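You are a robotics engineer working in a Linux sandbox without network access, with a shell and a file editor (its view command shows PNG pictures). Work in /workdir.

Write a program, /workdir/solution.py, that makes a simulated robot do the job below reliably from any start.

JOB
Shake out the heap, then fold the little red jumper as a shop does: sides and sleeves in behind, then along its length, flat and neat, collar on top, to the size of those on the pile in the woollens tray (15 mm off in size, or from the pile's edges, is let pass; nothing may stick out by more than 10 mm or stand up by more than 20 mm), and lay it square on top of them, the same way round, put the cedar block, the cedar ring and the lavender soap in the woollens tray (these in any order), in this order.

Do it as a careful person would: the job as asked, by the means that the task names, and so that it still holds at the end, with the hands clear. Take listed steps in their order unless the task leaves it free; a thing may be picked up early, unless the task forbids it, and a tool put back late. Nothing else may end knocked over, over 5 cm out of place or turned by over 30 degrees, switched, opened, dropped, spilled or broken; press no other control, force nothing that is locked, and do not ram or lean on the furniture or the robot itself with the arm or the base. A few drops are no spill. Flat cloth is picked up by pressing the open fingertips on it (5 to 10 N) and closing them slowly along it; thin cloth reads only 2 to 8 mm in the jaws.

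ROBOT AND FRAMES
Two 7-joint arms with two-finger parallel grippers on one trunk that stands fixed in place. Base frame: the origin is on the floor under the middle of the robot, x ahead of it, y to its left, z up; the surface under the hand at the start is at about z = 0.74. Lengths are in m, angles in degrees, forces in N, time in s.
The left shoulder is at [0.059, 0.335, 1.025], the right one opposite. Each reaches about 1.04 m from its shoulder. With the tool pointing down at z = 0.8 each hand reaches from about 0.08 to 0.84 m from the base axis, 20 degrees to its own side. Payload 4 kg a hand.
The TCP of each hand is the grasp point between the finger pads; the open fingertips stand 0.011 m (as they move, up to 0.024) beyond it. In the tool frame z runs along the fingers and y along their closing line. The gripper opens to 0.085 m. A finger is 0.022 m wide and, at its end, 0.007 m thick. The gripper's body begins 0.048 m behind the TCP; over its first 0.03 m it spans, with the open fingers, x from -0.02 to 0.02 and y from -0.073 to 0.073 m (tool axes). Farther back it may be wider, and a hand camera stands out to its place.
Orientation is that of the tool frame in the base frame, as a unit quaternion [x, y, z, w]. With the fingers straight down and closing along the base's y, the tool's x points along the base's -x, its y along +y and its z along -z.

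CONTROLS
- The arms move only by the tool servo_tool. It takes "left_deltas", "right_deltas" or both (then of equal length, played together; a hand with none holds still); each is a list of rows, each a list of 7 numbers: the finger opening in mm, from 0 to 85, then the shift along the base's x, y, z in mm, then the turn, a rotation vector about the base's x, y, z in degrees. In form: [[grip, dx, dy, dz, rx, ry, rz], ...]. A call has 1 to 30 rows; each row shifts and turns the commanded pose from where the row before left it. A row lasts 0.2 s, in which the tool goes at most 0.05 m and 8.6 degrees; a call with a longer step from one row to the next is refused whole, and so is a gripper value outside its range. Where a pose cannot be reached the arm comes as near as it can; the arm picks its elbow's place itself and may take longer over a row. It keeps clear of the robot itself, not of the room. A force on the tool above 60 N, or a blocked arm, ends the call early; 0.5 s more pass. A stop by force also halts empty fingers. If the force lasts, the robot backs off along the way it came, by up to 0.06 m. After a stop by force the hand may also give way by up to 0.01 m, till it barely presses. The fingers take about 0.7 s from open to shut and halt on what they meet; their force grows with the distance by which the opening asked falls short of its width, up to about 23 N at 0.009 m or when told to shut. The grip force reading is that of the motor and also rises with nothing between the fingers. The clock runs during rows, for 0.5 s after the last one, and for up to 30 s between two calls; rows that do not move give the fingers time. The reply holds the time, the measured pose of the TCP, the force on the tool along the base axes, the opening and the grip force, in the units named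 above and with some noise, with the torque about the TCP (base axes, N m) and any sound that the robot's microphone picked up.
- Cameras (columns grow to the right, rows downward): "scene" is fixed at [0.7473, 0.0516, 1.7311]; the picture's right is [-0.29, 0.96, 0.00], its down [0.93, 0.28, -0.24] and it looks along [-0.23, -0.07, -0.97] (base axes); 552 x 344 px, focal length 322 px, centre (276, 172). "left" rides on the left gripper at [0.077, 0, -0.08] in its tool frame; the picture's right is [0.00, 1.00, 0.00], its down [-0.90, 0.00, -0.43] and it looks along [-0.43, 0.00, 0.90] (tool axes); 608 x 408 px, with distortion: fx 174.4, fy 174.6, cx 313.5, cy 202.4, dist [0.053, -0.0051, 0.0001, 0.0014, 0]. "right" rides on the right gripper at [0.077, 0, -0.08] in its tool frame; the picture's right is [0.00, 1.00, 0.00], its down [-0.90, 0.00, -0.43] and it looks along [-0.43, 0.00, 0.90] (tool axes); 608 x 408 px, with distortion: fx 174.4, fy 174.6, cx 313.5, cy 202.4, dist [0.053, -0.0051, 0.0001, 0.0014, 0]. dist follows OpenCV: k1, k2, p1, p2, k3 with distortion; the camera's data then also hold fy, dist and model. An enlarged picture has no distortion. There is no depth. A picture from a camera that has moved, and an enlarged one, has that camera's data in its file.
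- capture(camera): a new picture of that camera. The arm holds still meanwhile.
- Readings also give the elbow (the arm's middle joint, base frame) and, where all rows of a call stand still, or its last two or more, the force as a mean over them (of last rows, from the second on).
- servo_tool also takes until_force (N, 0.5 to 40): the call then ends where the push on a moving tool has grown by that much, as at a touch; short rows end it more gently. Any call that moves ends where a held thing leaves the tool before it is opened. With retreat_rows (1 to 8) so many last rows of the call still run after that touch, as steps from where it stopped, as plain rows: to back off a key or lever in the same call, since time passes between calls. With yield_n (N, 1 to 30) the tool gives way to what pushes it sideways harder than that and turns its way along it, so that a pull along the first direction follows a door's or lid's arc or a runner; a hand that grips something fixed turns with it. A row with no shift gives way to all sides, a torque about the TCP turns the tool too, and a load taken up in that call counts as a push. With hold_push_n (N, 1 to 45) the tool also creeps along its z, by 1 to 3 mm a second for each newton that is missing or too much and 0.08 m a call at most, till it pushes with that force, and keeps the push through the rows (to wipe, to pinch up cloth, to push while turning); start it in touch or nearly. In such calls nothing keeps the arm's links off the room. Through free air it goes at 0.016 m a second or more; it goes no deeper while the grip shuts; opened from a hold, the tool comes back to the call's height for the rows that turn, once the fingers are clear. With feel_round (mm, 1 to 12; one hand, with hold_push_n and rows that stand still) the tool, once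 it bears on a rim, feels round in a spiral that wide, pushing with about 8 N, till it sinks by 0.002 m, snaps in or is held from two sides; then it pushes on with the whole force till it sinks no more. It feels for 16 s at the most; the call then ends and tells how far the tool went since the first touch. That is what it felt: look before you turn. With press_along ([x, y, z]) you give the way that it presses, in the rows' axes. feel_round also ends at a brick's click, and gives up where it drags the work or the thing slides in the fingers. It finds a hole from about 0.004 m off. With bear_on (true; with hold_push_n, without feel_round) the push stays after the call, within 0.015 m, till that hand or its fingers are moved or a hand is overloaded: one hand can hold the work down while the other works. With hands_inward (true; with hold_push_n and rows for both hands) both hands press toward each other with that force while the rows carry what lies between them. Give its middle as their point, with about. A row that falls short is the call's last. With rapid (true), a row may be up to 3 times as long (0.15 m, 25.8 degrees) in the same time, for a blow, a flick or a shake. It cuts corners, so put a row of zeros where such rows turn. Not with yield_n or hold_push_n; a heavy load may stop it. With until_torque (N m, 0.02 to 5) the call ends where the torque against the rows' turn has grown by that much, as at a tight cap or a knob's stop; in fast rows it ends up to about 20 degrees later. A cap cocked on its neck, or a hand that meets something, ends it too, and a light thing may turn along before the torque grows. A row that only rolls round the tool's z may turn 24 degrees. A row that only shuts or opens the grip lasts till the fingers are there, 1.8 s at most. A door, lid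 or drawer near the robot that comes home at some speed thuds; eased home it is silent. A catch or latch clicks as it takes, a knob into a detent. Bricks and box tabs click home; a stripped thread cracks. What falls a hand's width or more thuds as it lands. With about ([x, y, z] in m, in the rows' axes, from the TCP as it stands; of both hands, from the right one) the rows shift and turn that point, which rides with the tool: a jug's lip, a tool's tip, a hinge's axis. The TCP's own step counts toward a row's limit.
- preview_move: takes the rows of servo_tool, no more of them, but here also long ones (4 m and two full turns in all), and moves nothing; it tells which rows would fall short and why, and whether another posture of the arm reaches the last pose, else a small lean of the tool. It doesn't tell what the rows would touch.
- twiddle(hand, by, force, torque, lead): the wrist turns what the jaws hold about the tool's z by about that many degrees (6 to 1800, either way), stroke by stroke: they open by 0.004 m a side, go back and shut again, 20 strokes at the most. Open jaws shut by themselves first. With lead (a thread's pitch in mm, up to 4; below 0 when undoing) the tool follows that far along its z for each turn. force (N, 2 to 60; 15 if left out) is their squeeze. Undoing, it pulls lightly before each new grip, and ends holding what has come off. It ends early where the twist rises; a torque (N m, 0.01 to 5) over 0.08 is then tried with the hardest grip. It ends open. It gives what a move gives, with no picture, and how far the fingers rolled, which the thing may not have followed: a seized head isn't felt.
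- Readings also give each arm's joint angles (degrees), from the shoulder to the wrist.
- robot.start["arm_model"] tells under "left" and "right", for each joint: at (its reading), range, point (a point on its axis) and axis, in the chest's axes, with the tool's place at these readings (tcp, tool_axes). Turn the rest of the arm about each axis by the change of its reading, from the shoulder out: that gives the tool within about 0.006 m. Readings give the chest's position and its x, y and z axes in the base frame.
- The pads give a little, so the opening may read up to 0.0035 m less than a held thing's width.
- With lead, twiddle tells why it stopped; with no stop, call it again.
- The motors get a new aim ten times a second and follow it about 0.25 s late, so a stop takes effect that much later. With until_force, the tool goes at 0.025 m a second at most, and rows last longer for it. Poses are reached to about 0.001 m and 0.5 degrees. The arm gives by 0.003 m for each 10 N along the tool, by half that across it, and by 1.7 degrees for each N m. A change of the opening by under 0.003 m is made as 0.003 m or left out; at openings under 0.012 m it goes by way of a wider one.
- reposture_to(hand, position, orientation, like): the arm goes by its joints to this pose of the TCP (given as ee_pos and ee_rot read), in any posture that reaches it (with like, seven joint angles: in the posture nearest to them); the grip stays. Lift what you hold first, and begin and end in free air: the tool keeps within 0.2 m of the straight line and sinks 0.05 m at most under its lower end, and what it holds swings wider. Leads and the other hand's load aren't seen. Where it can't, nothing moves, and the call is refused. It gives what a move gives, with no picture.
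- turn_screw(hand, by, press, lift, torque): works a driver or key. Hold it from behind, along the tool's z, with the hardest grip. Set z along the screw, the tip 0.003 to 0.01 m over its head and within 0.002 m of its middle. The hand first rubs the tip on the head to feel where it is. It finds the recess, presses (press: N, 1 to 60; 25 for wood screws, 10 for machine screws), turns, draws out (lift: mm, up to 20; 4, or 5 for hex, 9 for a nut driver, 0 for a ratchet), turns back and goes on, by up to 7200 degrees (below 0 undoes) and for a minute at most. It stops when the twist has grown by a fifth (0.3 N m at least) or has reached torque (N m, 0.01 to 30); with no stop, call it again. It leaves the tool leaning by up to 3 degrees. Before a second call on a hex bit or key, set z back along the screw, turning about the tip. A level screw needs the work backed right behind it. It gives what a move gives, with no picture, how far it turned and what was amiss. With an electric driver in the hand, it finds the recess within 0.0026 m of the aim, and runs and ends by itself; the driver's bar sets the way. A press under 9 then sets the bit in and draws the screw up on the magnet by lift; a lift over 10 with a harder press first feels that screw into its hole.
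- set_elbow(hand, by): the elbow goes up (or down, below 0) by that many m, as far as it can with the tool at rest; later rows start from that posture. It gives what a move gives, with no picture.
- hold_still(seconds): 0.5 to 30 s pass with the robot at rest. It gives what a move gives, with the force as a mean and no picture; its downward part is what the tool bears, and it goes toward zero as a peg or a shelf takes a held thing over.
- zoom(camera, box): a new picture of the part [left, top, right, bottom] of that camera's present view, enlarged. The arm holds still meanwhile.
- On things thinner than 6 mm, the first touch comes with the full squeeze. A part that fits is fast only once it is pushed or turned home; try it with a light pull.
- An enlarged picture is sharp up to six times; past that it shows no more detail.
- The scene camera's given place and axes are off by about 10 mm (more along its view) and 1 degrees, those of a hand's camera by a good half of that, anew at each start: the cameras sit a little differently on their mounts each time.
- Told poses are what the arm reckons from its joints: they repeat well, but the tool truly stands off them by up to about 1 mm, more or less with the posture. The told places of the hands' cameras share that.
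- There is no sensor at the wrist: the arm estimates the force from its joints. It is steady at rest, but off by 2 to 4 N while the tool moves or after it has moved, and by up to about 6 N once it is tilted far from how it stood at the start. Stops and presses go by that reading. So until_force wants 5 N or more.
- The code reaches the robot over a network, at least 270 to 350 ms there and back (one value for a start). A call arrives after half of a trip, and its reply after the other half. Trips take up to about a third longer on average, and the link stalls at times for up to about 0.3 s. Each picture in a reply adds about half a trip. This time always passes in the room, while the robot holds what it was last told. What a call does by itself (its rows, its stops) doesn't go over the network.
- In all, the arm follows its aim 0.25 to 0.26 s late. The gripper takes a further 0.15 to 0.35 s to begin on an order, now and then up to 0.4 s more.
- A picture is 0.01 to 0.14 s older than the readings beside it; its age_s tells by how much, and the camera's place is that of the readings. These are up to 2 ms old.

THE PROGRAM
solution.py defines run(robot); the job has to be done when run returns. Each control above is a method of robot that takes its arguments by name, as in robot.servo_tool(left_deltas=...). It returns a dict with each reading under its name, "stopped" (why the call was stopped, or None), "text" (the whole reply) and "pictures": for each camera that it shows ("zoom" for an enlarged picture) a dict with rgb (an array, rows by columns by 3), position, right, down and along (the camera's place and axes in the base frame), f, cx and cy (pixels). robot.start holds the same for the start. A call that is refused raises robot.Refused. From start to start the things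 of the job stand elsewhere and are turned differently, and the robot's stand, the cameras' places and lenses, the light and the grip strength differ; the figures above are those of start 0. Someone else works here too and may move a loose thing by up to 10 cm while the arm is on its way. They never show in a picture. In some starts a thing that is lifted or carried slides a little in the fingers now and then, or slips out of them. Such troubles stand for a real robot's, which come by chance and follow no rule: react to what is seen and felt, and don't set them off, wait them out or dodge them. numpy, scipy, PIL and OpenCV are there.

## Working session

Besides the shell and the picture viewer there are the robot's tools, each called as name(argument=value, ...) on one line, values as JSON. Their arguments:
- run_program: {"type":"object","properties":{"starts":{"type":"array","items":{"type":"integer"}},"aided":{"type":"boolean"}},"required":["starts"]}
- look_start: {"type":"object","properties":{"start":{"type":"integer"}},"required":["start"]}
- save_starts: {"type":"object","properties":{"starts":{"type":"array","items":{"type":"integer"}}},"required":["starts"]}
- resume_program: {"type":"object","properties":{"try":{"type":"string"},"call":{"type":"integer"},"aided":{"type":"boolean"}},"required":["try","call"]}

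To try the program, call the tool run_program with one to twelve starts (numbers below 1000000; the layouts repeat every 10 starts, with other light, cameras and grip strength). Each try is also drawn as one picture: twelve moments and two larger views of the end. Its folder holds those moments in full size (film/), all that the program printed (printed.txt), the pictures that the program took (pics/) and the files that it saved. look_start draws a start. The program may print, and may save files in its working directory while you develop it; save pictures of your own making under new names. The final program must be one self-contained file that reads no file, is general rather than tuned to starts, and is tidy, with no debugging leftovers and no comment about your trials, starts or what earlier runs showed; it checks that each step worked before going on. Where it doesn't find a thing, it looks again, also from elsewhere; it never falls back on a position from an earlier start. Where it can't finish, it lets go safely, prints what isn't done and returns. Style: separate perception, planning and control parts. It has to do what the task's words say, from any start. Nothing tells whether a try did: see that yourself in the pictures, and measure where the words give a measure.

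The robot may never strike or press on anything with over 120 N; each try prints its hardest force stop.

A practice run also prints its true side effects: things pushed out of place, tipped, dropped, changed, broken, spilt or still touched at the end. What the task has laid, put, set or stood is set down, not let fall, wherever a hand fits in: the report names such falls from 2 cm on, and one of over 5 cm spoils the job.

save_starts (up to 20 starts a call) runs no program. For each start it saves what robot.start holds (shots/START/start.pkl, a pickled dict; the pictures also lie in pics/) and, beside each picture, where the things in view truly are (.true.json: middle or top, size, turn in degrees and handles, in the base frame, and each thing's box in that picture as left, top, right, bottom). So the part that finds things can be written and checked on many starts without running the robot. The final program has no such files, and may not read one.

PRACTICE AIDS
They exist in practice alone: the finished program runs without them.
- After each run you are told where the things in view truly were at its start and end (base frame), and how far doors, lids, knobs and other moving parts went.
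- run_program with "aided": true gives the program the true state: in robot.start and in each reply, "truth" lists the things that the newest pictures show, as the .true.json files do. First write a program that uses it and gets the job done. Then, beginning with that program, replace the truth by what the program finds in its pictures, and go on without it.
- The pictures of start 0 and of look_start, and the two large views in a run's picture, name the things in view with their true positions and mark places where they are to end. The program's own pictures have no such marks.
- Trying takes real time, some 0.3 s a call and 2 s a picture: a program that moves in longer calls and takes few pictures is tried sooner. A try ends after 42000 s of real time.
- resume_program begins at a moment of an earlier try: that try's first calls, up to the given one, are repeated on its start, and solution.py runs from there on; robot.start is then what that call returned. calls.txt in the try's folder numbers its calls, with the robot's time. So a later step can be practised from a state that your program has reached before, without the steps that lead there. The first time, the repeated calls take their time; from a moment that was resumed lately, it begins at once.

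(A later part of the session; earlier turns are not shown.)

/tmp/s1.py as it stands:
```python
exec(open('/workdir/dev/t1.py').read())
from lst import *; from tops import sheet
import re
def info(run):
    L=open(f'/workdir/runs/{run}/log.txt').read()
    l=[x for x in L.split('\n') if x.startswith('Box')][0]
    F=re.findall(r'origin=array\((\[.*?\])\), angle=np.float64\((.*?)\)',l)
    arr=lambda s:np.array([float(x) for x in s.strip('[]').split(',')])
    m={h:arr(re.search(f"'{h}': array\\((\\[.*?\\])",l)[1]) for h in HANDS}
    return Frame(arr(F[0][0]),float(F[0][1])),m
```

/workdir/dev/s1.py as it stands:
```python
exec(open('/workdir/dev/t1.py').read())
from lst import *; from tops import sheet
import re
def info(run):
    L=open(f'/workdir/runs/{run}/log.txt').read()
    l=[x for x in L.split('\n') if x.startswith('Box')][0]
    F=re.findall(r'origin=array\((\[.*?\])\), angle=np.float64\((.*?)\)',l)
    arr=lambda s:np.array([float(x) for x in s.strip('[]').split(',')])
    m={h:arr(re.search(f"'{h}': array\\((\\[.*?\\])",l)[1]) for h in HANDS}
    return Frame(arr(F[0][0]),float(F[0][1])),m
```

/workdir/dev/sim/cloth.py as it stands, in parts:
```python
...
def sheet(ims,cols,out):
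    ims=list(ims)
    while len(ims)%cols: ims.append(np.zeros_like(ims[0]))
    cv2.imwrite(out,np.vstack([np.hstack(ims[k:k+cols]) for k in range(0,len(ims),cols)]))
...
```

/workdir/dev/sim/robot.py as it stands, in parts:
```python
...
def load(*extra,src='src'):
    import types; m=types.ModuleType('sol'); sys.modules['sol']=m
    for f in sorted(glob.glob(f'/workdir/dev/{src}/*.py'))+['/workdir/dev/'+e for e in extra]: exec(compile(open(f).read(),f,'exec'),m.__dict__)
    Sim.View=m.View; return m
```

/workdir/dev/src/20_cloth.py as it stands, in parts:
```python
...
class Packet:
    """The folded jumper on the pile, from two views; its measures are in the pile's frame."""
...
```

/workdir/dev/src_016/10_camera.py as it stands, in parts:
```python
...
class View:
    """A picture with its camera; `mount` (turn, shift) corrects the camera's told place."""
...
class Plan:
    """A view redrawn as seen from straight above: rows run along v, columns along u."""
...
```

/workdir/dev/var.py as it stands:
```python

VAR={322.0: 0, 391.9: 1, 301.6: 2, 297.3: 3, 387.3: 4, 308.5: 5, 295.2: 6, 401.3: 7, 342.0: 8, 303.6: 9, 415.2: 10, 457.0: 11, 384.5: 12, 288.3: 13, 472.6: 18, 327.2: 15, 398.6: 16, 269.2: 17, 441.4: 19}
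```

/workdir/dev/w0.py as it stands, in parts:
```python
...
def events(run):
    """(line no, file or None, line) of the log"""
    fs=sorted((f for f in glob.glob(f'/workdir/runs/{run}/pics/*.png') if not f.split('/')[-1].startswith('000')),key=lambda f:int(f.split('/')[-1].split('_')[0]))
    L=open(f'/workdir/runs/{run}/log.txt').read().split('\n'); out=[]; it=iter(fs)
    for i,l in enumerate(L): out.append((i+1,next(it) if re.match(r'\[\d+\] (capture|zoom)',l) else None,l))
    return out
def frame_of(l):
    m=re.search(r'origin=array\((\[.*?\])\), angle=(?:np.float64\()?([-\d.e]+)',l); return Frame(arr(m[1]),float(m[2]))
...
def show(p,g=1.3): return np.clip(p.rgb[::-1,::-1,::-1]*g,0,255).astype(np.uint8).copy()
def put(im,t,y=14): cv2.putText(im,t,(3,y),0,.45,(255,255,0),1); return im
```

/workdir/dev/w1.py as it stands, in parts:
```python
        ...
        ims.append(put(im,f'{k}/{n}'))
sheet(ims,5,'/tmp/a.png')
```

```bash
cd /workdir/runs; ls -la --time-style=full-iso 021_start122 021_start122/.link | head -14; cat /tmp/p1.py; for d in 021_*; do echo $d; grep -E "^strip" $d/log.txt | tail -1 | cut -c1-330; grep -E "^packet" $d/log.txt | sed -E "s/.*angle=[^)]*\)\) //; s/\{'name.*'size': (\[[^]]*\]).*'top_z': ([0-9.]+).*/ TRUE \1 \2/" | cut -c1-300; done
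```

```text
021_start122:
total 128
drwxr-xr-x   4 agent agent  4096 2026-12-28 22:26:18.935835686 +0000 .
drwxr-xr-x 154 agent agent  4096 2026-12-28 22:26:18.591835671 +0000 ..
drwxr-xr-x   2 agent agent 12288 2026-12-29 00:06:54.455833772 +0000 .link
-rw-r--r--   1 agent agent 20411 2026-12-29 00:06:54.451594859 +0000 log.txt
drwxr-xr-x   2 agent agent  4096 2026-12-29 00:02:51.608208004 +0000 pics
-rw-r--r--   1 agent agent     0 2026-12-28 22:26:18.411835663 +0000 printed.txt
-rw-r--r--   1 agent agent 81365 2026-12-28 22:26:17.660659042 +0000 solution.py

021_start122/.link:
total 1360
drwxr-xr-x 2 agent agent 12288 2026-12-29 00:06:54.455833772 +0000 .
drwxr-xr-x 4 agent agent  4096 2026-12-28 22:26:18.935835686 +0000 ..
from w0 import *
mm=lambda x:np.round(1000*np.array(x)).astype(int).tolist()
import pickle
ims=[]
for k in map(int,sys.argv[2:]):
    R,m=packets(f'{sys.argv[1]}_start{k}')
    for n,r in enumerate(R):
        for j,(fs,G,l) in enumerate(r[:2]):
            p=Packet([View(load(f),m['left']) for f in fs],Box(G,np.array([.178,.183]))); h=p.heights-PILE_TOP
            tz=float(re.search(r"'top_z': ([\d.]+)",l)[1])
            print(k,n,j,mm(p.edges.T.ravel()),mm((p.extent-p.edges).T.ravel()),mm(np.ptp(p.edges,axis=0)),round(p.skew,1),round(front_seam(p.cloth.view,p.collar,p.HEIGHT),3),len(h),mm(np.percentile(h,[50,99,100])),'true',round(1000*(tz-.796)),[f[4:] for f in p.faults()],flush=True)
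            im=np.zeros((200,200,3),np.uint8); c=np.clip(np.round(G.local(p.places)*1000+100).astype(int),0,199)
            im[c[:,1],c[:,0]]=cv2.applyColorMap(np.clip(h/.05*255,0,255).astype(np.uint8)[:,None],cv2.COLORMAP_JET)[:,0]; ims.append(put(im[::-1,::-1].copy(),f'{k}/{n}/{j}'))
sheet(ims,8,f'/tmp/a{sys.argv[2]}.png')
021_start112
strip Frame(origin=array([ 0.307, -0.255]), angle=np.float64(-19.490057907912078)) {'sides': [[86, 84, 80, 82, 86, 90], [78, 81, 83, 85, 85, 87]], 'chest': [87, 86], 'neck': [-2, 349], 'ext': [-86, 91, -3, 360], 'ang': np.float64(-1.8)} []
{'edges': [-89, 88, -86, 96], 'ext': [-89, 95, -87, 94], 'size': [176, 182], 'skew': np.float64(-2.2), 'n': 19743, 'h': [25, 43], 'bulge': [52, -64], 'faults': []} {'name': 'little red jumper', 'centre': [0.415, 0.02, 0.812], 'corners': [[0.35, -0.063, 0.816], [0.521, -0.069, 0.804], [0.506, 0.11, 0
{'edges': [-88, 89, -90, 95], 'ext': [-89, 95, -92, 91], 'size': [178, 185], 'skew': np.float64(-3.5), 'n': 19121, 'h': [24, 38], 'bulge': [16, -52], 'faults': []} {'name': 'little red jumper', 'centre': [0.414, 0.02, 0.81], 'corners': [[0.354, 0.108, 0.811], [0.347, -0.064, 0.809], [0.521, -0.068, 
{'edges': [-88, 89, -90, 94], 'ext': [-89, 96, -91, 92], 'size': [178, 184], 'skew': np.float64(-3.6), 'n': 19862, 'h': [24, 38], 'bulge': [38, -56], 'faults': []} {'name': 'little red jumper', 'centre': [0.414, 0.02, 0.81], 'corners': [[0.354, 0.108, 0.811], [0.347, -0.064, 0.809], [0.521, -0.068, 
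{'edges': [-89, 100, -90, 95], 'ext': [-89, 133, -92, 91], 'size': [189, 185], 'skew': np.float64(-3.3), 'n': 20259, 'h': [23, 38], 'bulge': [34, -59], 'faults': ["the packet's size is off", "the packet isn't square on the pile", 'something sticks out of the packet']} {'name': 'little red jumper', '
021_start113
strip Frame(origin=array([ 0.308, -0.25 ]), angle=np.float64(-21.342218515131204)) {'sides': [[83, 82, 80, 84, 88, 92], [79, 81, 82, 85, 88, 91]], 'chest': [90, 88], 'neck': [10, 351], 'ext': [-92, 93, -1, 362], 'ang': np.float64(1.9)} []
{'edges': [-89, 90, -84, 98], 'ext': [-93, 95, -84, 95], 'size': [180, 182], 'skew': np.float64(-1.7), 'n': 23520, 'h': [26, 46], 'bulge': [61, -62], 'faults': ['something stands up from the packet']} {'name': 'little red jumper', 'centre': [0.43, 0.008, 0.812], 'corners': [[0.367, 0.081, 0.823], [0
{'edges': [-89, 91, -89, 96], 'ext': [-93, 94, -89, 93], 'size': [180, 185], 'skew': np.float64(-1.6), 'n': 23723, 'h': [26, 41], 'bulge': [53, -51], 'faults': []} {'name': 'little red jumper', 'centre': [0.429, 0.008, 0.81], 'corners': [[0.365, 0.088, 0.814], [0.371, -0.082, 0.81], [0.539, -0.079, 
{'edges': [-89, 91, -89, 96], 'ext': [-93, 94, -89, 93], 'size': [180, 185], 'skew': np.float64(-1.7), 'n': 23418, 'h': [26, 41], 'bulge': [66, -55], 'faults': []} {'name': 'little red jumper', 'centre': [0.429, 0.008, 0.81], 'corners': [[0.365, 0.088, 0.814], [0.371, -0.082, 0.81], [0.539, -0.079, 
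{'edges': [-90, 94, -89, 95], 'ext': [-92, 125, -89, 93], 'size': [184, 184], 'skew': np.float64(-1.4), 'n': 24726, 'h': [25, 41], 'bulge': [51, -57], 'faults': ['something sticks out of the packet']} {'name': 'little red jumper', 'centre': [0.429, 0.008, 0.81], 'corners': [[0.365, 0.088, 0.814], [0
021_start114
strip Frame(origin=array([ 0.312, -0.251]), angle=np.float64(-21.476831401248646)) {'sides': [[86, 87, 87, 84, 89, 95], [83, 84, 88, 89, 90, 94]], 'chest': [90, 88], 'neck': [1, 350], 'ext': [-93, 95, -2, 363], 'ang': np.float64(-2.7)} []
{'edges': [-93, 90, -81, 98], 'ext': [-94, 92, -82, 98], 'size': [183, 179], 'skew': np.float64(-1.0), 'n': 22848, 'h': [23, 44], 'bulge': [-6, -59], 'faults': ['something stands up from the packet']} {'name': 'little red jumper', 'centre': [0.412, 0.058, 0.813], 'corners': [[0.354, -0.021, 0.818], 
{'edges': [-90, 91, -87, 96], 'ext': [-92, 92, -87, 95], 'size': [181, 183], 'skew': np.float64(-0.8), 'n': 22788, 'h': [24, 40], 'bulge': [8, -47], 'faults': []} {'name': 'little red jumper', 'centre': [0.41, 0.059, 0.811], 'corners': [[0.348, -0.02, 0.805], [0.518, -0.028, 0.809], [0.512, 0.14, 0.
{'edges': [-90, 91, -87, 97], 'ext': [-92, 92, -87, 95], 'size': [182, 184], 'skew': np.float64(-0.2), 'n': 22799, 'h': [24, 40], 'bulge': [19, -54], 'faults': []} {'name': 'little red jumper', 'centre': [0.41, 0.059, 0.811], 'corners': [[0.348, -0.02, 0.805], [0.518, -0.028, 0.809], [0.512, 0.14, 0
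{'edges': [-91, 94, -87, 96], 'ext': [-93, 125, -87, 95], 'size': [185, 183], 'skew': np.float64(-0.5), 'n': 24070, 'h': [22, 39], 'bulge': [30, -55], 'faults': ['something sticks out of the packet']} {'name': 'little red jumper', 'centre': [0.41, 0.059, 0.811], 'corners': [[0.348, -0.02, 0.805], [0
021_start115
strip Frame(origin=array([ 0.305, -0.254]), angle=np.float64(-20.9933979394178)) {'sides': [[85, 86, 87, 86, 90, 97], [79, 84, 88, 92, 91, 89]], 'chest': [92, 90], 'neck': [0, 349], 'ext': [-91, 97, -4, 361], 'ang': np.float64(-4.2)} []
{'edges': [-90, 91, -86, 96], 'ext': [-92, 96, -86, 93], 'size': [182, 182], 'skew': np.float64(-0.3), 'n': 23179, 'h': [22, 38], 'bulge': [46, -54], 'faults': []} {'name': 'little red jumper', 'centre': [0.411, -0.023, 0.81], 'corners': [[0.354, 0.067, 0.823], [0.345, -0.111, 0.814], [0.515, -0.113
{'edges': [-90, 92, -90, 96], 'ext': [-92, 96, -90, 93], 'size': [182, 186], 'skew': np.float64(-0.7), 'n': 23548, 'h': [21, 33], 'bulge': [39, -54], 'faults': []} {'name': 'little red jumper', 'centre': [0.41, -0.023, 0.809], 'corners': [[0.351, 0.068, 0.807], [0.341, -0.11, 0.809], [0.514, -0.113,
{'edges': [-90, 92, -90, 95], 'ext': [-92, 96, -90, 92], 'size': [182, 185], 'skew': np.float64(-0.9), 'n': 23138, 'h': [21, 33], 'bulge': [39, -44], 'faults': []} {'name': 'little red jumper', 'centre': [0.41, -0.023, 0.809], 'corners': [[0.351, 0.068, 0.807], [0.341, -0.11, 0.809], [0.514, -0.113,
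{'edges': [-91, 102, -90, 94], 'ext': [-92, 120, -90, 92], 'size': [192, 184], 'skew': np.float64(0.1), 'n': 24030, 'h': [19, 32], 'bulge': [37, -56], 'faults': ["the packet's size is off", "the packet isn't square on the pile", 'something sticks out of the packet']} {'name': 'little red jumper', 'c
021_start116
strip Frame(origin=array([ 0.381, -0.533]), angle=np.float64(58.04281041723914)) {'sides': [[83, 89, 94, 91, 90, 97], [92, 89, 90, 93, 91, 95]], 'chest': [90, 92], 'neck': [-2, 350], 'ext': [-96, 96, -2, 361], 'ang': np.float64(1.9)} []
{'edges': [-96, 90, -86, 95], 'ext': [-99, 101, -86, 94], 'size': [186, 181], 'skew': np.float64(0.5), 'n': 24905, 'h': [23, 42], 'bulge': [45, -68], 'faults': ['something sticks out of the packet']} {'name': 'little red jumper', 'centre': [0.43, 0.033, 0.811], 'corners': [[0.372, 0.12, 0.814], [0.3
{'edges': [-96, 90, -91, 94], 'ext': [-99, 100, -90, 92], 'size': [186, 185], 'skew': np.float64(0.7), 'n': 25135, 'h': [22, 41], 'bulge': [61, 48], 'faults': ['something sticks out of the packet']} {'name': 'little red jumper', 'centre': [0.429, 0.033, 0.809], 'corners': [[0.359, 0.11, 0.811], [0.3
{'edges': [-96, 91, -91, 94], 'ext': [-99, 99, -91, 92], 'size': [186, 185], 'skew': np.float64(1.1), 'n': 25456, 'h': [21, 36], 'bulge': [-26, -53], 'faults': []} {'name': 'little red jumper', 'centre': [0.429, 0.034, 0.809], 'corners': [[0.359, 0.111, 0.811], [0.376, -0.058, 0.817], [0.547, -0.047
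{'edges': [-96, 90, -90, 94], 'ext': [-99, 99, -90, 92], 'size': [186, 184], 'skew': np.float64(0.9), 'n': 25587, 'h': [21, 36], 'bulge': [-43, -59], 'faults': ['something sticks out of the packet']} {'name': 'little red jumper', 'centre': [0.429, 0.034, 0.809], 'corners': [[0.359, 0.111, 0.811], [0
{'edges': [-96, 96, -90, 94], 'ext': [-99, 126, -90, 92], 'size': [192, 184], 'skew': np.float64(0.9), 'n': 26234, 'h': [22, 37], 'bulge': [-37, -60], 'faults': ["the packet's size is off", 'something sticks out of the packet']} {'name': 'little red jumper', 'centre': [0.429, 0.034, 0.809], 'corners
021_start117
strip Frame(origin=array([ 0.382, -0.539]), angle=np.float64(58.28656056206388)) {'sides': [[83, 84, 84, 84, 83, 97], [87, 85, 81, 83, 86, 90]], 'chest': [84, 88], 'neck': [2, 349], 'ext': [-92, 96, -7, 363], 'ang': np.float64(6.1)} ['something sticks out of the strip']
{'edges': [-90, 90, -84, 97], 'ext': [-90, 98, -85, 98], 'size': [179, 181], 'skew': np.float64(3.9), 'n': 23013, 'h': [25, 42], 'bulge': [-41, -65], 'faults': []} {'name': 'little red jumper', 'centre': [0.443, 0.055, 0.812], 'corners': [[0.378, -0.017, 0.809], [0.525, -0.038, 0.817], [0.563, 0.135
{'edges': [-88, 92, -89, 97], 'ext': [-90, 99, -89, 97], 'size': [180, 186], 'skew': np.float64(2.1), 'n': 23524, 'h': [25, 36], 'bulge': [-26, -50], 'faults': []} {'name': 'little red jumper', 'centre': [0.442, 0.056, 0.81], 'corners': [[0.37, -0.013, 0.808], [0.523, -0.038, 0.818], [0.562, 0.135, 
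{'edges': [-88, 92, -89, 97], 'ext': [-90, 99, -89, 98], 'size': [180, 186], 'skew': np.float64(2.2), 'n': 23495, 'h': [25, 36], 'bulge': [-17, -39], 'faults': []} {'name': 'little red jumper', 'centre': [0.442, 0.056, 0.81], 'corners': [[0.37, -0.013, 0.808], [0.523, -0.038, 0.818], [0.562, 0.135, 
{'edges': [-88, 110, -89, 97], 'ext': [-90, 132, -89, 98], 'size': [198, 186], 'skew': np.float64(2.6), 'n': 24698, 'h': [26, 37], 'bulge': [-35, -49], 'faults': ["the packet's size is off", "the packet isn't square on the pile", 'something sticks out of the packet']} {'name': 'little red jumper', '
021_start118
strip Frame(origin=array([ 0.38 , -0.533]), angle=np.float64(55.990454393036)) {'sides': [[82, 94, 80, 83, 84, 87], [81, 89, 85, 84, 84, 85]], 'chest': [84, 85], 'neck': [5, 343], 'ext': [-91, 100, -6, 361], 'ang': np.float64(10.2)} ["the collar isn't on top", 'the strip is rucked up', 'something sticks out of the strip']
{'edges': [-87, 89, -80, 101], 'ext': [-91, 96, -85, 100], 'size': [176, 181], 'skew': np.float64(3.8), 'n': 22467, 'h': [32, 44], 'bulge': [58, 0], 'faults': ["the collar isn't on top", 'the packet is rucked up', "the packet isn't square on the pile"]} {'name': 'little red jumper', 'centre': [0.425
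{'edges': [-87, 90, -87, 100], 'ext': [-90, 96, -88, 99], 'size': [176, 187], 'skew': np.float64(1.6), 'n': 23706, 'h': [30, 39], 'bulge': [-21, -33], 'faults': ["the collar isn't on top", 'the packet is rucked up']} {'name': 'little red jumper', 'centre': [0.423, 0.004, 0.812], 'corners': [[0.358, 
{'edges': [-87, 90, -88, 100], 'ext': [-90, 96, -89, 99], 'size': [177, 188], 'skew': np.float64(1.9), 'n': 23561, 'h': [29, 39], 'bulge': [56, -6], 'faults': ["the collar isn't on top", 'the packet is rucked up']} {'name': 'little red jumper', 'centre': [0.423, 0.004, 0.812], 'corners': [[0.358, 0.
{'edges': [-87, 92, -87, 100], 'ext': [-90, 126, -88, 99], 'size': [180, 187], 'skew': np.float64(1.7), 'n': 23968, 'h': [29, 39], 'bulge': [57, -4], 'faults': ["the collar isn't on top", 'the packet is rucked up', 'something sticks out of the packet']} {'name': 'little red jumper', 'centre': [0.423
021_start119
strip Frame(origin=array([ 0.381, -0.542]), angle=np.float64(57.38605952201714)) {'sides': [[86, 88, 83, 85, 86, 90], [88, 85, 85, 88, 86, 89]], 'chest': [87, 87], 'neck': [11, 347], 'ext': [-90, 90, -6, 363], 'ang': np.float64(7.7)} []
{'edges': [-89, 87, -84, 97], 'ext': [-89, 92, -85, 95], 'size': [176, 181], 'skew': np.float64(-0.3), 'n': 22795, 'h': [27, 41], 'bulge': [73, 40], 'faults': ['the packet is rucked up']} {'name': 'little red jumper', 'centre': [0.428, 0.05, 0.812], 'corners': [[0.359, 0.126, 0.82], [0.38, -0.036, 0
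{'edges': [-89, 87, -89, 96], 'ext': [-89, 93, -90, 94], 'size': [176, 185], 'skew': np.float64(0.1), 'n': 23267, 'h': [25, 39], 'bulge': [74, 36], 'faults': ['the packet is rucked up']} {'name': 'little red jumper', 'centre': [0.426, 0.051, 0.81], 'corners': [[0.355, 0.126, 0.812], [0.375, -0.039, 
{'edges': [-88, 87, -89, 96], 'ext': [-89, 93, -90, 93], 'size': [176, 185], 'skew': np.float64(0.1), 'n': 23176, 'h': [26, 39], 'bulge': [68, 44], 'faults': ['the packet is rucked up']} {'name': 'little red jumper', 'centre': [0.426, 0.051, 0.81], 'corners': [[0.355, 0.126, 0.812], [0.375, -0.039, 
{'edges': [-88, 88, -89, 96], 'ext': [-88, 127, -90, 93], 'size': [176, 185], 'skew': np.float64(-0.1), 'n': 23781, 'h': [27, 40], 'bulge': [80, 28], 'faults': ['the packet is rucked up', 'something sticks out of the packet']} {'name': 'little red jumper', 'centre': [0.426, 0.051, 0.81], 'corners': 
021_start120
strip Frame(origin=array([ 0.304, -0.25 ]), angle=np.float64(-21.538137973002513)) {'sides': [[84, 83, 83, 83, 87, 90], [81, 84, 84, 83, 83, 87]], 'chest': [88, 85], 'neck': [-8, 338], 'ext': [-91, 90, -4, 352], 'ang': np.float64(-2.3)} ['the strip is rucked up']
{'edges': [-85, 89, -84, 100], 'ext': [-85, 90, -83, 96], 'size': [174, 184], 'skew': np.float64(-0.2), 'n': 20351, 'h': [33, 51], 'bulge': [44, -60], 'faults': ['something stands up from the packet']} {'name': 'little red jumper', 'centre': [0.421, 0.044, 0.814], 'corners': [[0.358, 0.127, 0.824], 
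{'edges': [-86, 88, -88, 99], 'ext': [-86, 90, -89, 97], 'size': [174, 187], 'skew': np.float64(-0.1), 'n': 20540, 'h': [29, 43], 'bulge': [52, -47], 'faults': []} {'name': 'little red jumper', 'centre': [0.419, 0.043, 0.812], 'corners': [[0.349, 0.127, 0.812], [0.36, -0.043, 0.806], [0.538, -0.006,
{'edges': [-85, 89, -90, 99], 'ext': [-85, 90, -91, 97], 'size': [174, 189], 'skew': np.float64(-0.7), 'n': 21010, 'h': [29, 41], 'bulge': [-4, -51], 'faults': []} {'name': 'little red jumper', 'centre': [0.418, 0.044, 0.812], 'corners': [[0.347, 0.127, 0.811], [0.36, -0.043, 0.806], [0.538, -0.005,
{'edges': [-86, 89, -91, 98], 'ext': [-86, 90, -91, 95], 'size': [175, 189], 'skew': np.float64(-1.0), 'n': 20772, 'h': [30, 42], 'bulge': [33, -61], 'faults': []} {'name': 'little red jumper', 'centre': [0.418, 0.044, 0.812], 'corners': [[0.347, 0.127, 0.811], [0.36, -0.043, 0.806], [0.538, -0.005,
{'edges': [-85, 91, -91, 98], 'ext': [-85, 127, -91, 95], 'size': [176, 189], 'skew': np.float64(-1.1), 'n': 21250, 'h': [30, 43], 'bulge': [28, -48], 'faults': ['something sticks out of the packet']} {'name': 'little red jumper', 'centre': [0.418, 0.044, 0.812], 'corners': [[0.347, 0.127, 0.811], [
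021_start121
strip Frame(origin=array([ 0.383, -0.53 ]), angle=np.float64(57.9574617237921)) {'sides': [[89, 89, 90, 83, 87, 91], [87, 89, 89, 88, 86, 91]], 'chest': [87, 86], 'neck': [-1, 344], 'ext': [-92, 91, -4, 358], 'ang': np.float64(2.9)} []
{'edges': [-88, 90, -81, 97], 'ext': [-95, 93, -84, 94], 'size': [179, 178], 'skew': np.float64(3.1), 'n': 22718, 'h': [26, 45], 'bulge': [-29, -66], 'faults': []} {'name': 'little red jumper', 'centre': [0.417, -0.005, 0.813], 'corners': [[0.354, -0.086, 0.825], [0.504, -0.103, 0.818], [0.516, 0.08
{'edges': [-90, 91, -87, 95], 'ext': [-94, 93, -87, 93], 'size': [180, 182], 'skew': np.float64(2.1), 'n': 23664, 'h': [25, 38], 'bulge': [3, -49], 'faults': []} {'name': 'little red jumper', 'centre': [0.416, -0.004, 0.81], 'corners': [[0.345, -0.085, 0.815], [0.504, -0.103, 0.818], [0.515, 0.084, 
{'edges': [-90, 91, -87, 95], 'ext': [-94, 93, -87, 93], 'size': [180, 182], 'skew': np.float64(2.0), 'n': 23453, 'h': [27, 39], 'bulge': [-43, -64], 'faults': []} {'name': 'little red jumper', 'centre': [0.416, -0.004, 0.81], 'corners': [[0.345, -0.085, 0.815], [0.504, -0.103, 0.818], [0.515, 0.084
{'edges': [-89, 96, -88, 95], 'ext': [-94, 125, -88, 93], 'size': [185, 183], 'skew': np.float64(2.1), 'n': 24915, 'h': [26, 39], 'bulge': [7, -53], 'faults': ['something sticks out of the packet']} {'name': 'little red jumper', 'centre': [0.416, -0.004, 0.81], 'corners': [[0.345, -0.085, 0.815], [0
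021_start122
021_start123
strip Frame(origin=array([ 0.312, -0.25 ]), angle=np.float64(-21.62031630864024)) {'sides': [[84, 83, 83, 81, 87, 94], [77, 81, 85, 88, 85, 90]], 'chest': [88, 88], 'neck': [-1, 348], 'ext': [-90, 93, -2, 359], 'ang': np.float64(-1.5)} []
{'edges': [-87, 90, -84, 101], 'ext': [-88, 95, -84, 100], 'size': [177, 185], 'skew': np.float64(-1.6), 'n': 22500, 'h': [26, 45], 'bulge': [31, -55], 'faults': []} {'name': 'little red jumper', 'centre': [0.431, 0.003, 0.813], 'corners': [[0.365, 0.078, 0.824], [0.374, -0.082, 0.822], [0.529, -0.0
{'edges': [-88, 90, -89, 99], 'ext': [-88, 95, -89, 98], 'size': [178, 188], 'skew': np.float64(-1.0), 'n': 23425, 'h': [25, 38], 'bulge': [48, -58], 'faults': []} {'name': 'little red jumper', 'centre': [0.429, 0.003, 0.81], 'corners': [[0.357, 0.079, 0.811], [0.366, -0.081, 0.811], [0.523, -0.081,
{'edges': [-88, 90, -89, 99], 'ext': [-89, 94, -89, 98], 'size': [178, 188], 'skew': np.float64(-1.1), 'n': 23281, 'h': [25, 38], 'bulge': [48, -49], 'faults': []} {'name': 'little red jumper', 'centre': [0.429, 0.003, 0.81], 'corners': [[0.357, 0.079, 0.811], [0.366, -0.081, 0.811], [0.523, -0.081,
{'edges': [-88, 92, -89, 100], 'ext': [-88, 126, -89, 98], 'size': [180, 189], 'skew': np.float64(-1.0), 'n': 24383, 'h': [25, 38], 'bulge': [39, -47], 'faults': ['something sticks out of the packet']} {'name': 'little red jumper', 'centre': [0.429, 0.003, 0.81], 'corners': [[0.357, 0.079, 0.811], [
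```

```bash
cd /tmp; cat > v1.py <<'E'
from w0 import *
# v1.py RUNNO k... : last body, last strip, packet before stowing
ims=[]
for k in sys.argv[2:]:
    run=f'{sys.argv[1]}_start{k}'; G,m=info(run); E=events(run); z=[]; B=S=None; P=[]
    for i,f,l in E:
        if f and 'zoom' in f: z.append(f)
        if l.startswith('body'): B=(z[-1],frame_of(l))
        if l.startswith('strip'): S=(z[-1],frame_of(l))
        if l.startswith('packet'): P.append((z[-2],frame_of(l)))
    if not P: continue
    a=show(Plan(View(load(B[0]),m['right']),B[1],(-.27,.27),(-.03,.51),.004,.0015))
    b=show(Plan(View(load(S[0]),m['right']),S[1],(-.13,.13),(-.02,.385),.01,.001125))
    c=show(Plan(View(load(P[-2][0]),m['left']),P[-2][1],(-.12,.12),(-.12,.12),Packet.HEIGHT,.24/360))
    ims.append(put(np.hstack([x[:360] for x in (a,b,c)]),k))
sheet(ims,2,'/tmp/a.png')
E
OMP_NUM_THREADS=1 python3 v1.py 021 116 117 118 119 120 121
```

```text
(no output)
```

View /tmp/a.png

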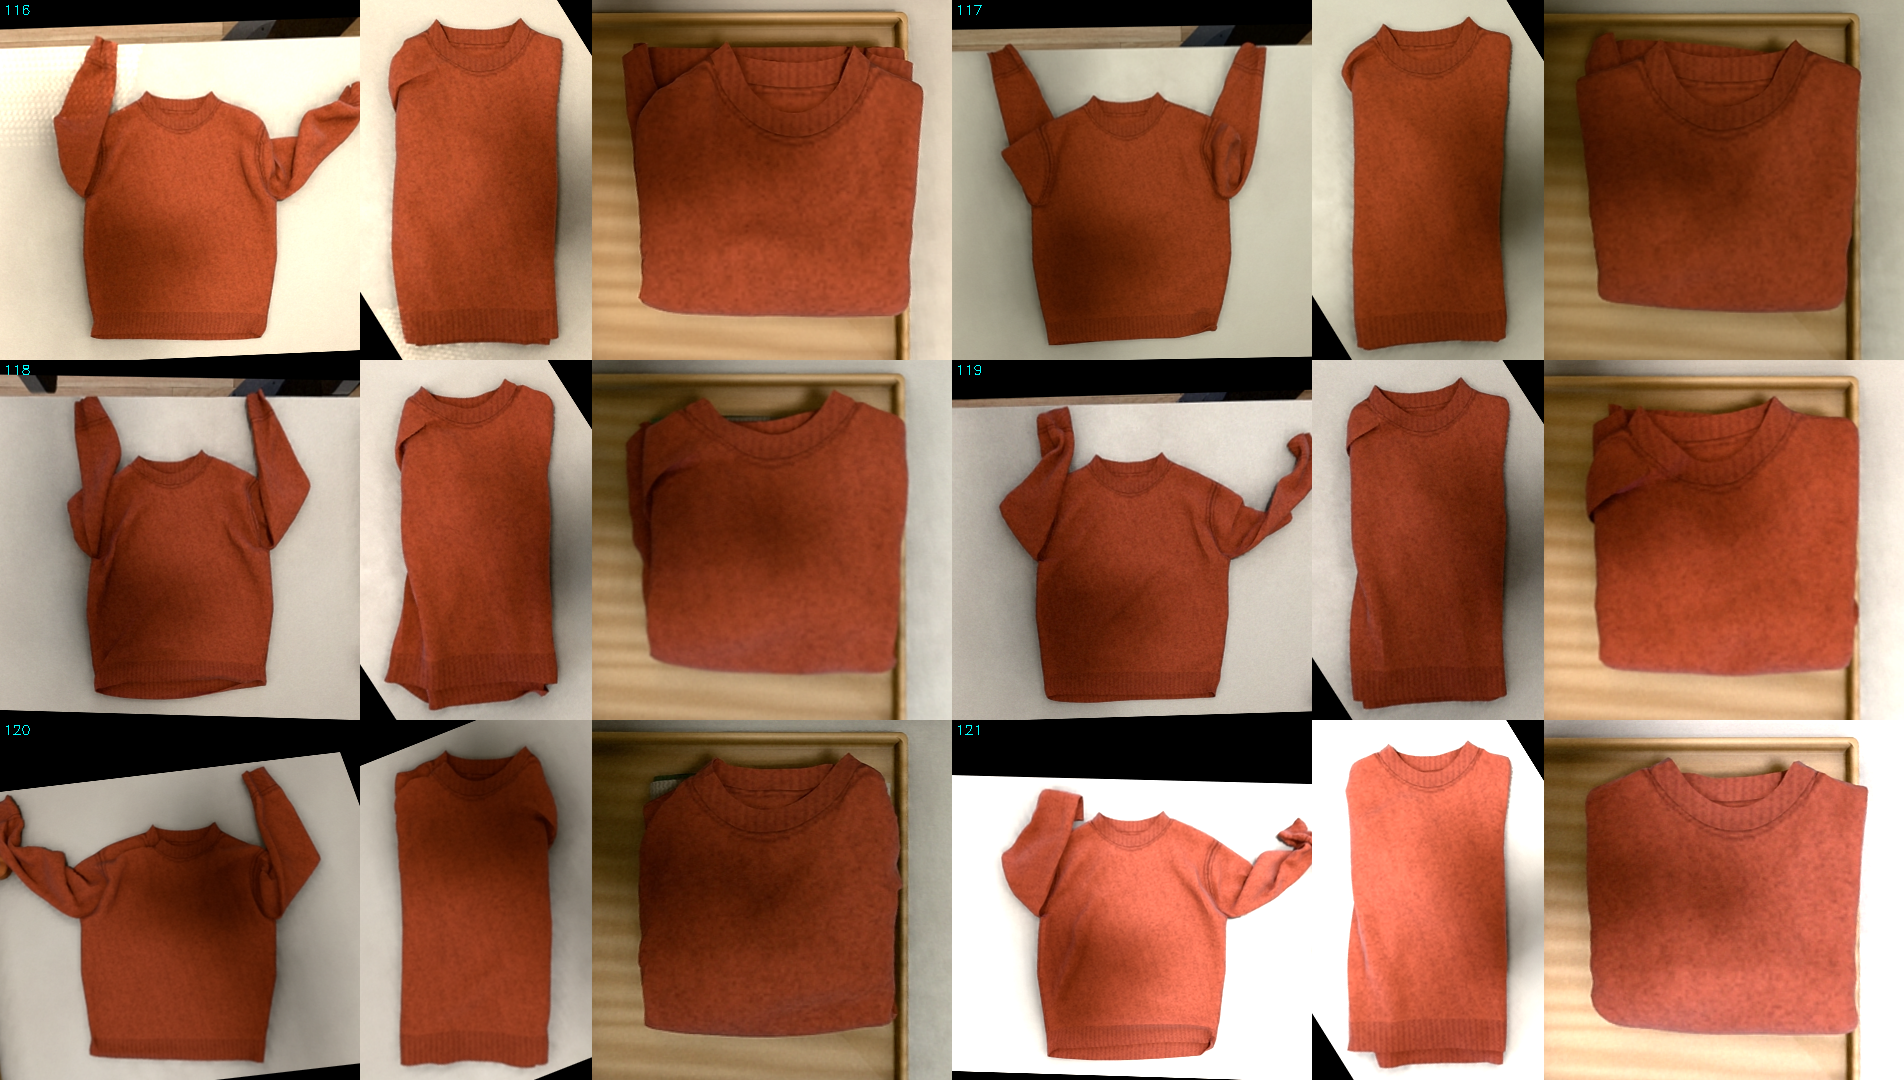

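```bash
cd /workdir; ls; ls runs | tail -30; wc -l dev/src/*.py; cat dev/build.sh
```

```text
__pycache__
dev
pics
runs
shots
solution.py
start0
016_start105
016_start106
016_start107
016_start108
016_start109
016_start110
016_start111
017_start105
018_start105
019_start0
020_start0
020_start1
020_start2
020_start3
020_start4
020_start5
020_start6
020_start7
021_start112
021_start113
021_start114
021_start115
021_start116
021_start117
021_start118
021_start119
021_start120
021_start121
021_start122
021_start123
   71 dev/src/00_head.py
   95 dev/src/10_camera.py
   95 dev/src/15_things.py
   85 dev/src/17_tray.py
  327 dev/src/20_cloth.py
  177 dev/src/30_tool.py
  211 dev/src/35_paths.py
   56 dev/src/40_grasp.py
  158 dev/src/50_control.py
  397 dev/src/60_job.py
 1672 total
#!/bin/bash
# usage: build.sh [experiment.py]   (with the development wrapper);  build.sh final
cd /workdir/dev
if [ "$1" = final ]; then cat src/*.py > ../solution.py; else cat src/*.py var.py $1 devwrap.py > ../solution.py; fi
```

```bash
cd /workdir/dev; cat src/00_head.py src/50_control.py
```

```text
"""Shake out a jumper, fold it, lay it on the pile and put the small things in the tray.

Parts: geometry, perception (pictures in, measures out), planning (measures in,
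hand paths out), control (hand paths to the robot) and the job that ties them up.
Lengths are in metres, angles in degrees and finger openings in millimetres.
"""
import time
from contextlib import contextmanager
from dataclasses import dataclass, replace
from functools import partial

import cv2
import numpy as np
from scipy import ndimage
from scipy.optimize import least_squares
from scipy.spatial.transform import Rotation

HANDS = ("left", "right")
OTHER = {"left": "right", "right": "left"}
SIDE = {"left": 1, "right": -1}
SHOULDER = {"left": np.array([0.059, 0.335, 1.025]), "right": np.array([0.059, -0.335, 1.025])}
TABLE = 0.74
UP = np.array([0.0, 0.0, 1.0])


class Setback(Exception):
    """A step did not come out as it should."""


# ---------------------------------------------------------------- geometry

def norm(v):
    return float(np.linalg.norm(v))


def unit(v):
    return np.asarray(v, float) / (norm(v) + 1e-12)


def azimuth(v):
    return float(np.degrees(np.arctan2(v[1], v[0])))


def heading(angle):
    return np.array([np.cos(np.radians(angle)), np.sin(np.radians(angle))])


def wrap(angle, period=360):
    return (angle + period / 2) % period - period / 2


def above(xy, height):
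    return np.array([xy[0], xy[1], TABLE + height])


@dataclass
class Frame:
    """A frame on the table: v runs along the azimuth `angle`, u to the left of that."""
    origin: np.ndarray
    angle: float

    @property
    def axes(self):
        return np.array([heading(self.angle + 90), heading(self.angle)])

    def world(self, uv):
        return self.origin + np.asarray(uv, float) @ self.axes

    def local(self, xy):
        return (np.asarray(xy, float)[..., :2] - self.origin) @ self.axes.T



# ----------------------------------------------------------------- control

class Arms:
    """Plays steps as servo rows, keeps the commanded poses and takes pictures."""

    POSTURE = {"left": [-5, 35, -50, 88, 15, 65, 10], "right": [-95, 25, -115, 100, 28, 72, -20]}

    def __init__(self, robot):
        self.robot = robot
        self.reply = robot.start
        self.settled = set()
        self.rows_a_call = 6
        self.mount = {hand: np.zeros(6) for hand in HANDS}
        self.aim = {hand: Aim(*self.measured(hand), min(85.0, round(self.width(hand)))) for hand in HANDS}

    def measured(self, hand):
        return np.array(self.reply[hand + "_ee_pos"]), Rotation.from_quat(self.reply[hand + "_ee_rot"])

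    def width(self, hand):
        return 1000 * self.reply[hand + "_width"]

    def holds(self, hand):
        return self.aim[hand].grip == 0 and self.width(hand) > 0.7

    def tips(self, hand):
        aim = self.aim[hand]
        return aim.pos + tip_reach(aim.grip) * aim.rot.apply(UP)

    def look(self, camera):
        return View(self.robot.capture(camera=camera)["pictures"][camera], self.mount[camera])

    def look_closer(self, camera, view, points):
        """An enlarged picture of the points; `view` is that camera's present view."""
        reply = self.robot.zoom(camera=camera, box=view.box(points))
        return View(reply["pictures"]["zoom"], self.mount[camera])

    def reposture(self, hand, aim):
        """Takes a free hand, open, to a pose in its working posture, from which servo moves let it drift."""
        if self.aim[hand].grip < 85:
            self.move(pause([hand], 1, 85))
        pos, rot = self.measured(hand)
        if hand in self.settled and norm(pos - aim.pos) < 0.005 and (rot * aim.rot.inv()).magnitude() < 0.02:
            return
        try:
            self.reply = self.robot.reposture_to(hand=hand, position=aim.pos.tolist(),
                                                 orientation=aim.rot.as_quat().tolist(), like=self.POSTURE[hand])
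            self.aim[hand] = Aim(*self.measured(hand), self.aim[hand].grip)
        except self.robot.Refused:
            self.go(Step({hand: aim}, BRISK))
        self.settled.add(hand)

    def move(self, *steps, touching=False, **options):
        """Plays the steps in short calls, each checked. Returns None if all went through, else why they ended."""
        hands = [hand for hand in HANDS if any(hand in step.aims for step in steps)]
        track = [{hand: self.aim[hand] for hand in hands}]
        for step in steps:
            track += self._divide(track[-1], step)
        calls = np.array_split(np.arange(1, len(track)), -(-(len(track) - 1) // self.rows_a_call))
        for rows in calls:
            ended = self._play([track[row] for row in rows], touching or rows is not calls[-1], options)
            if ended:
                return ended
        return None

    @contextmanager
    def stepwise(self):
        """Shorter calls still, while the hands work on many layers."""
        usual, self.rows_a_call = self.rows_a_call, 4
        try:
            yield
        finally:
            self.rows_a_call = usual

    def go(self, *steps, **options):
        """Plays steps that have to go through."""
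        ended = self.move(*steps, **options)
        if ended:
            raise Setback(f"a move ended early: {ended}")

    def travel(self, hand, aim, speed=BRISK):
        """Takes a free hand to a pose in free air, by way of its working posture if it falls short."""
        if self.move(Step({hand: aim}, speed)):
            self.reposture(hand, aim)

    def pinch(self, pinches):
        """Pinches cloth with one hand or both from above it; returns the hands that came up empty."""
        _, descent, closing = pinch_steps(pinches)
        if self.move(*descent, touching=True) or self.move(*closing, touching=True):
            self.move(*shut({hand: self.aim[hand] for hand in pinches}), touching=True)
        return [hand for hand in pinches if not self.holds(hand)]

    def hold(self):
        """How both hands hold the cloth."""
        left, right = (self.tips(hand)[:2] for hand in HANDS)
        line = azimuth(left - right) % 360
        return Hold((left + right) / 2, line, norm(left - right),
                    {hand: camera_side(self.aim[hand].rot) - line for hand in HANDS})

    @staticmethod
    def _stride(a, b):
        return b.pos - a.pos, (b.rot * a.rot.inv()).as_rotvec(degrees=True)

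    def _divide(self, start, step):
        """The poses of a step, row by row."""
        turn_limit = 8.4 if step.speed <= EASY else 22.0
        count = step.rows
        while True:
            poses = [{} for _ in range(count)]
            worst = 0.0
            for hand, first in start.items():
                given = {k: v for k, v in vars(step.aims.get(hand, Aim())).items() if v is not None}
                goal = replace(first, **given)
                goal.rot = within_reach(hand, goal.pos, goal.rot)
                shift, turn = self._stride(first, goal)
                if abs(yaw(hand, goal) - yaw(hand, first)) > 180 and norm(turn) > 90:
                    turn *= 1 - 360 / norm(turn)
                last = first
                for row, pose in enumerate(poses, 1):
                    part = row / count
                    pos = first.pos + part * shift
                    rot = within_reach(hand, pos, Rotation.from_rotvec(part * turn, degrees=True) * first.rot)
                    pose[hand] = Aim(pos, rot, first.grip + part * (goal.grip - first.grip))
                    moved, turned = self._stride(last, pose[hand])
                    worst = max(worst, norm(moved) / step.speed, norm(turned) / turn_limit)
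                    last = pose[hand]
            if worst <= 1 or count >= 120:
                return poses
            count = min(120, max(count + 1, int(np.ceil(count * worst))))

    def _play(self, poses, touching, options):
        rows = {}
        for hand in poses[0]:
            aims = [self.aim[hand]] + [pose[hand] for pose in poses]
            strides = [self._stride(a, b) for a, b in zip(aims, aims[1:])]
            rows[hand + "_deltas"] = [[float(np.clip(aim.grip, 0, 85)), *(1000 * shift).tolist(), *turn.tolist()]
                                      for aim, (shift, turn) in zip(aims[1:], strides)]
            if any(norm(shift) > 0.0499 or norm(turn) > 8.55 for shift, turn in strides):
                options = dict(options, rapid=True)
        try:
            self.reply = self.robot.servo_tool(**rows, **options)
            ended = self.reply["stopped"]
        except self.robot.Refused as refusal:
            self.reply, ended = self.robot.hold_still(seconds=0.5), str(refusal)
        self.settled -= set(poses[0])
        for hand, aim in poses[-1].items():
            miss, twist = map(norm, self._stride(aim, Aim(*self.measured(hand))))
            if miss > 0.014 or twist > 5:
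                ended = ended or "fell short"
        for hand, aim in poses[-1].items():
            pos, rot = self.measured(hand)
            if ended:
                still_shut = self.aim[hand].grip == 0 and self.width(hand) < 14
                self.aim[hand] = Aim(pos, rot, 0 if still_shut else aim.grip)
            else:
                self.aim[hand] = aim if touching or norm(aim.pos - pos) < 0.0025 else replace(aim, pos=pos)
        return ended
```

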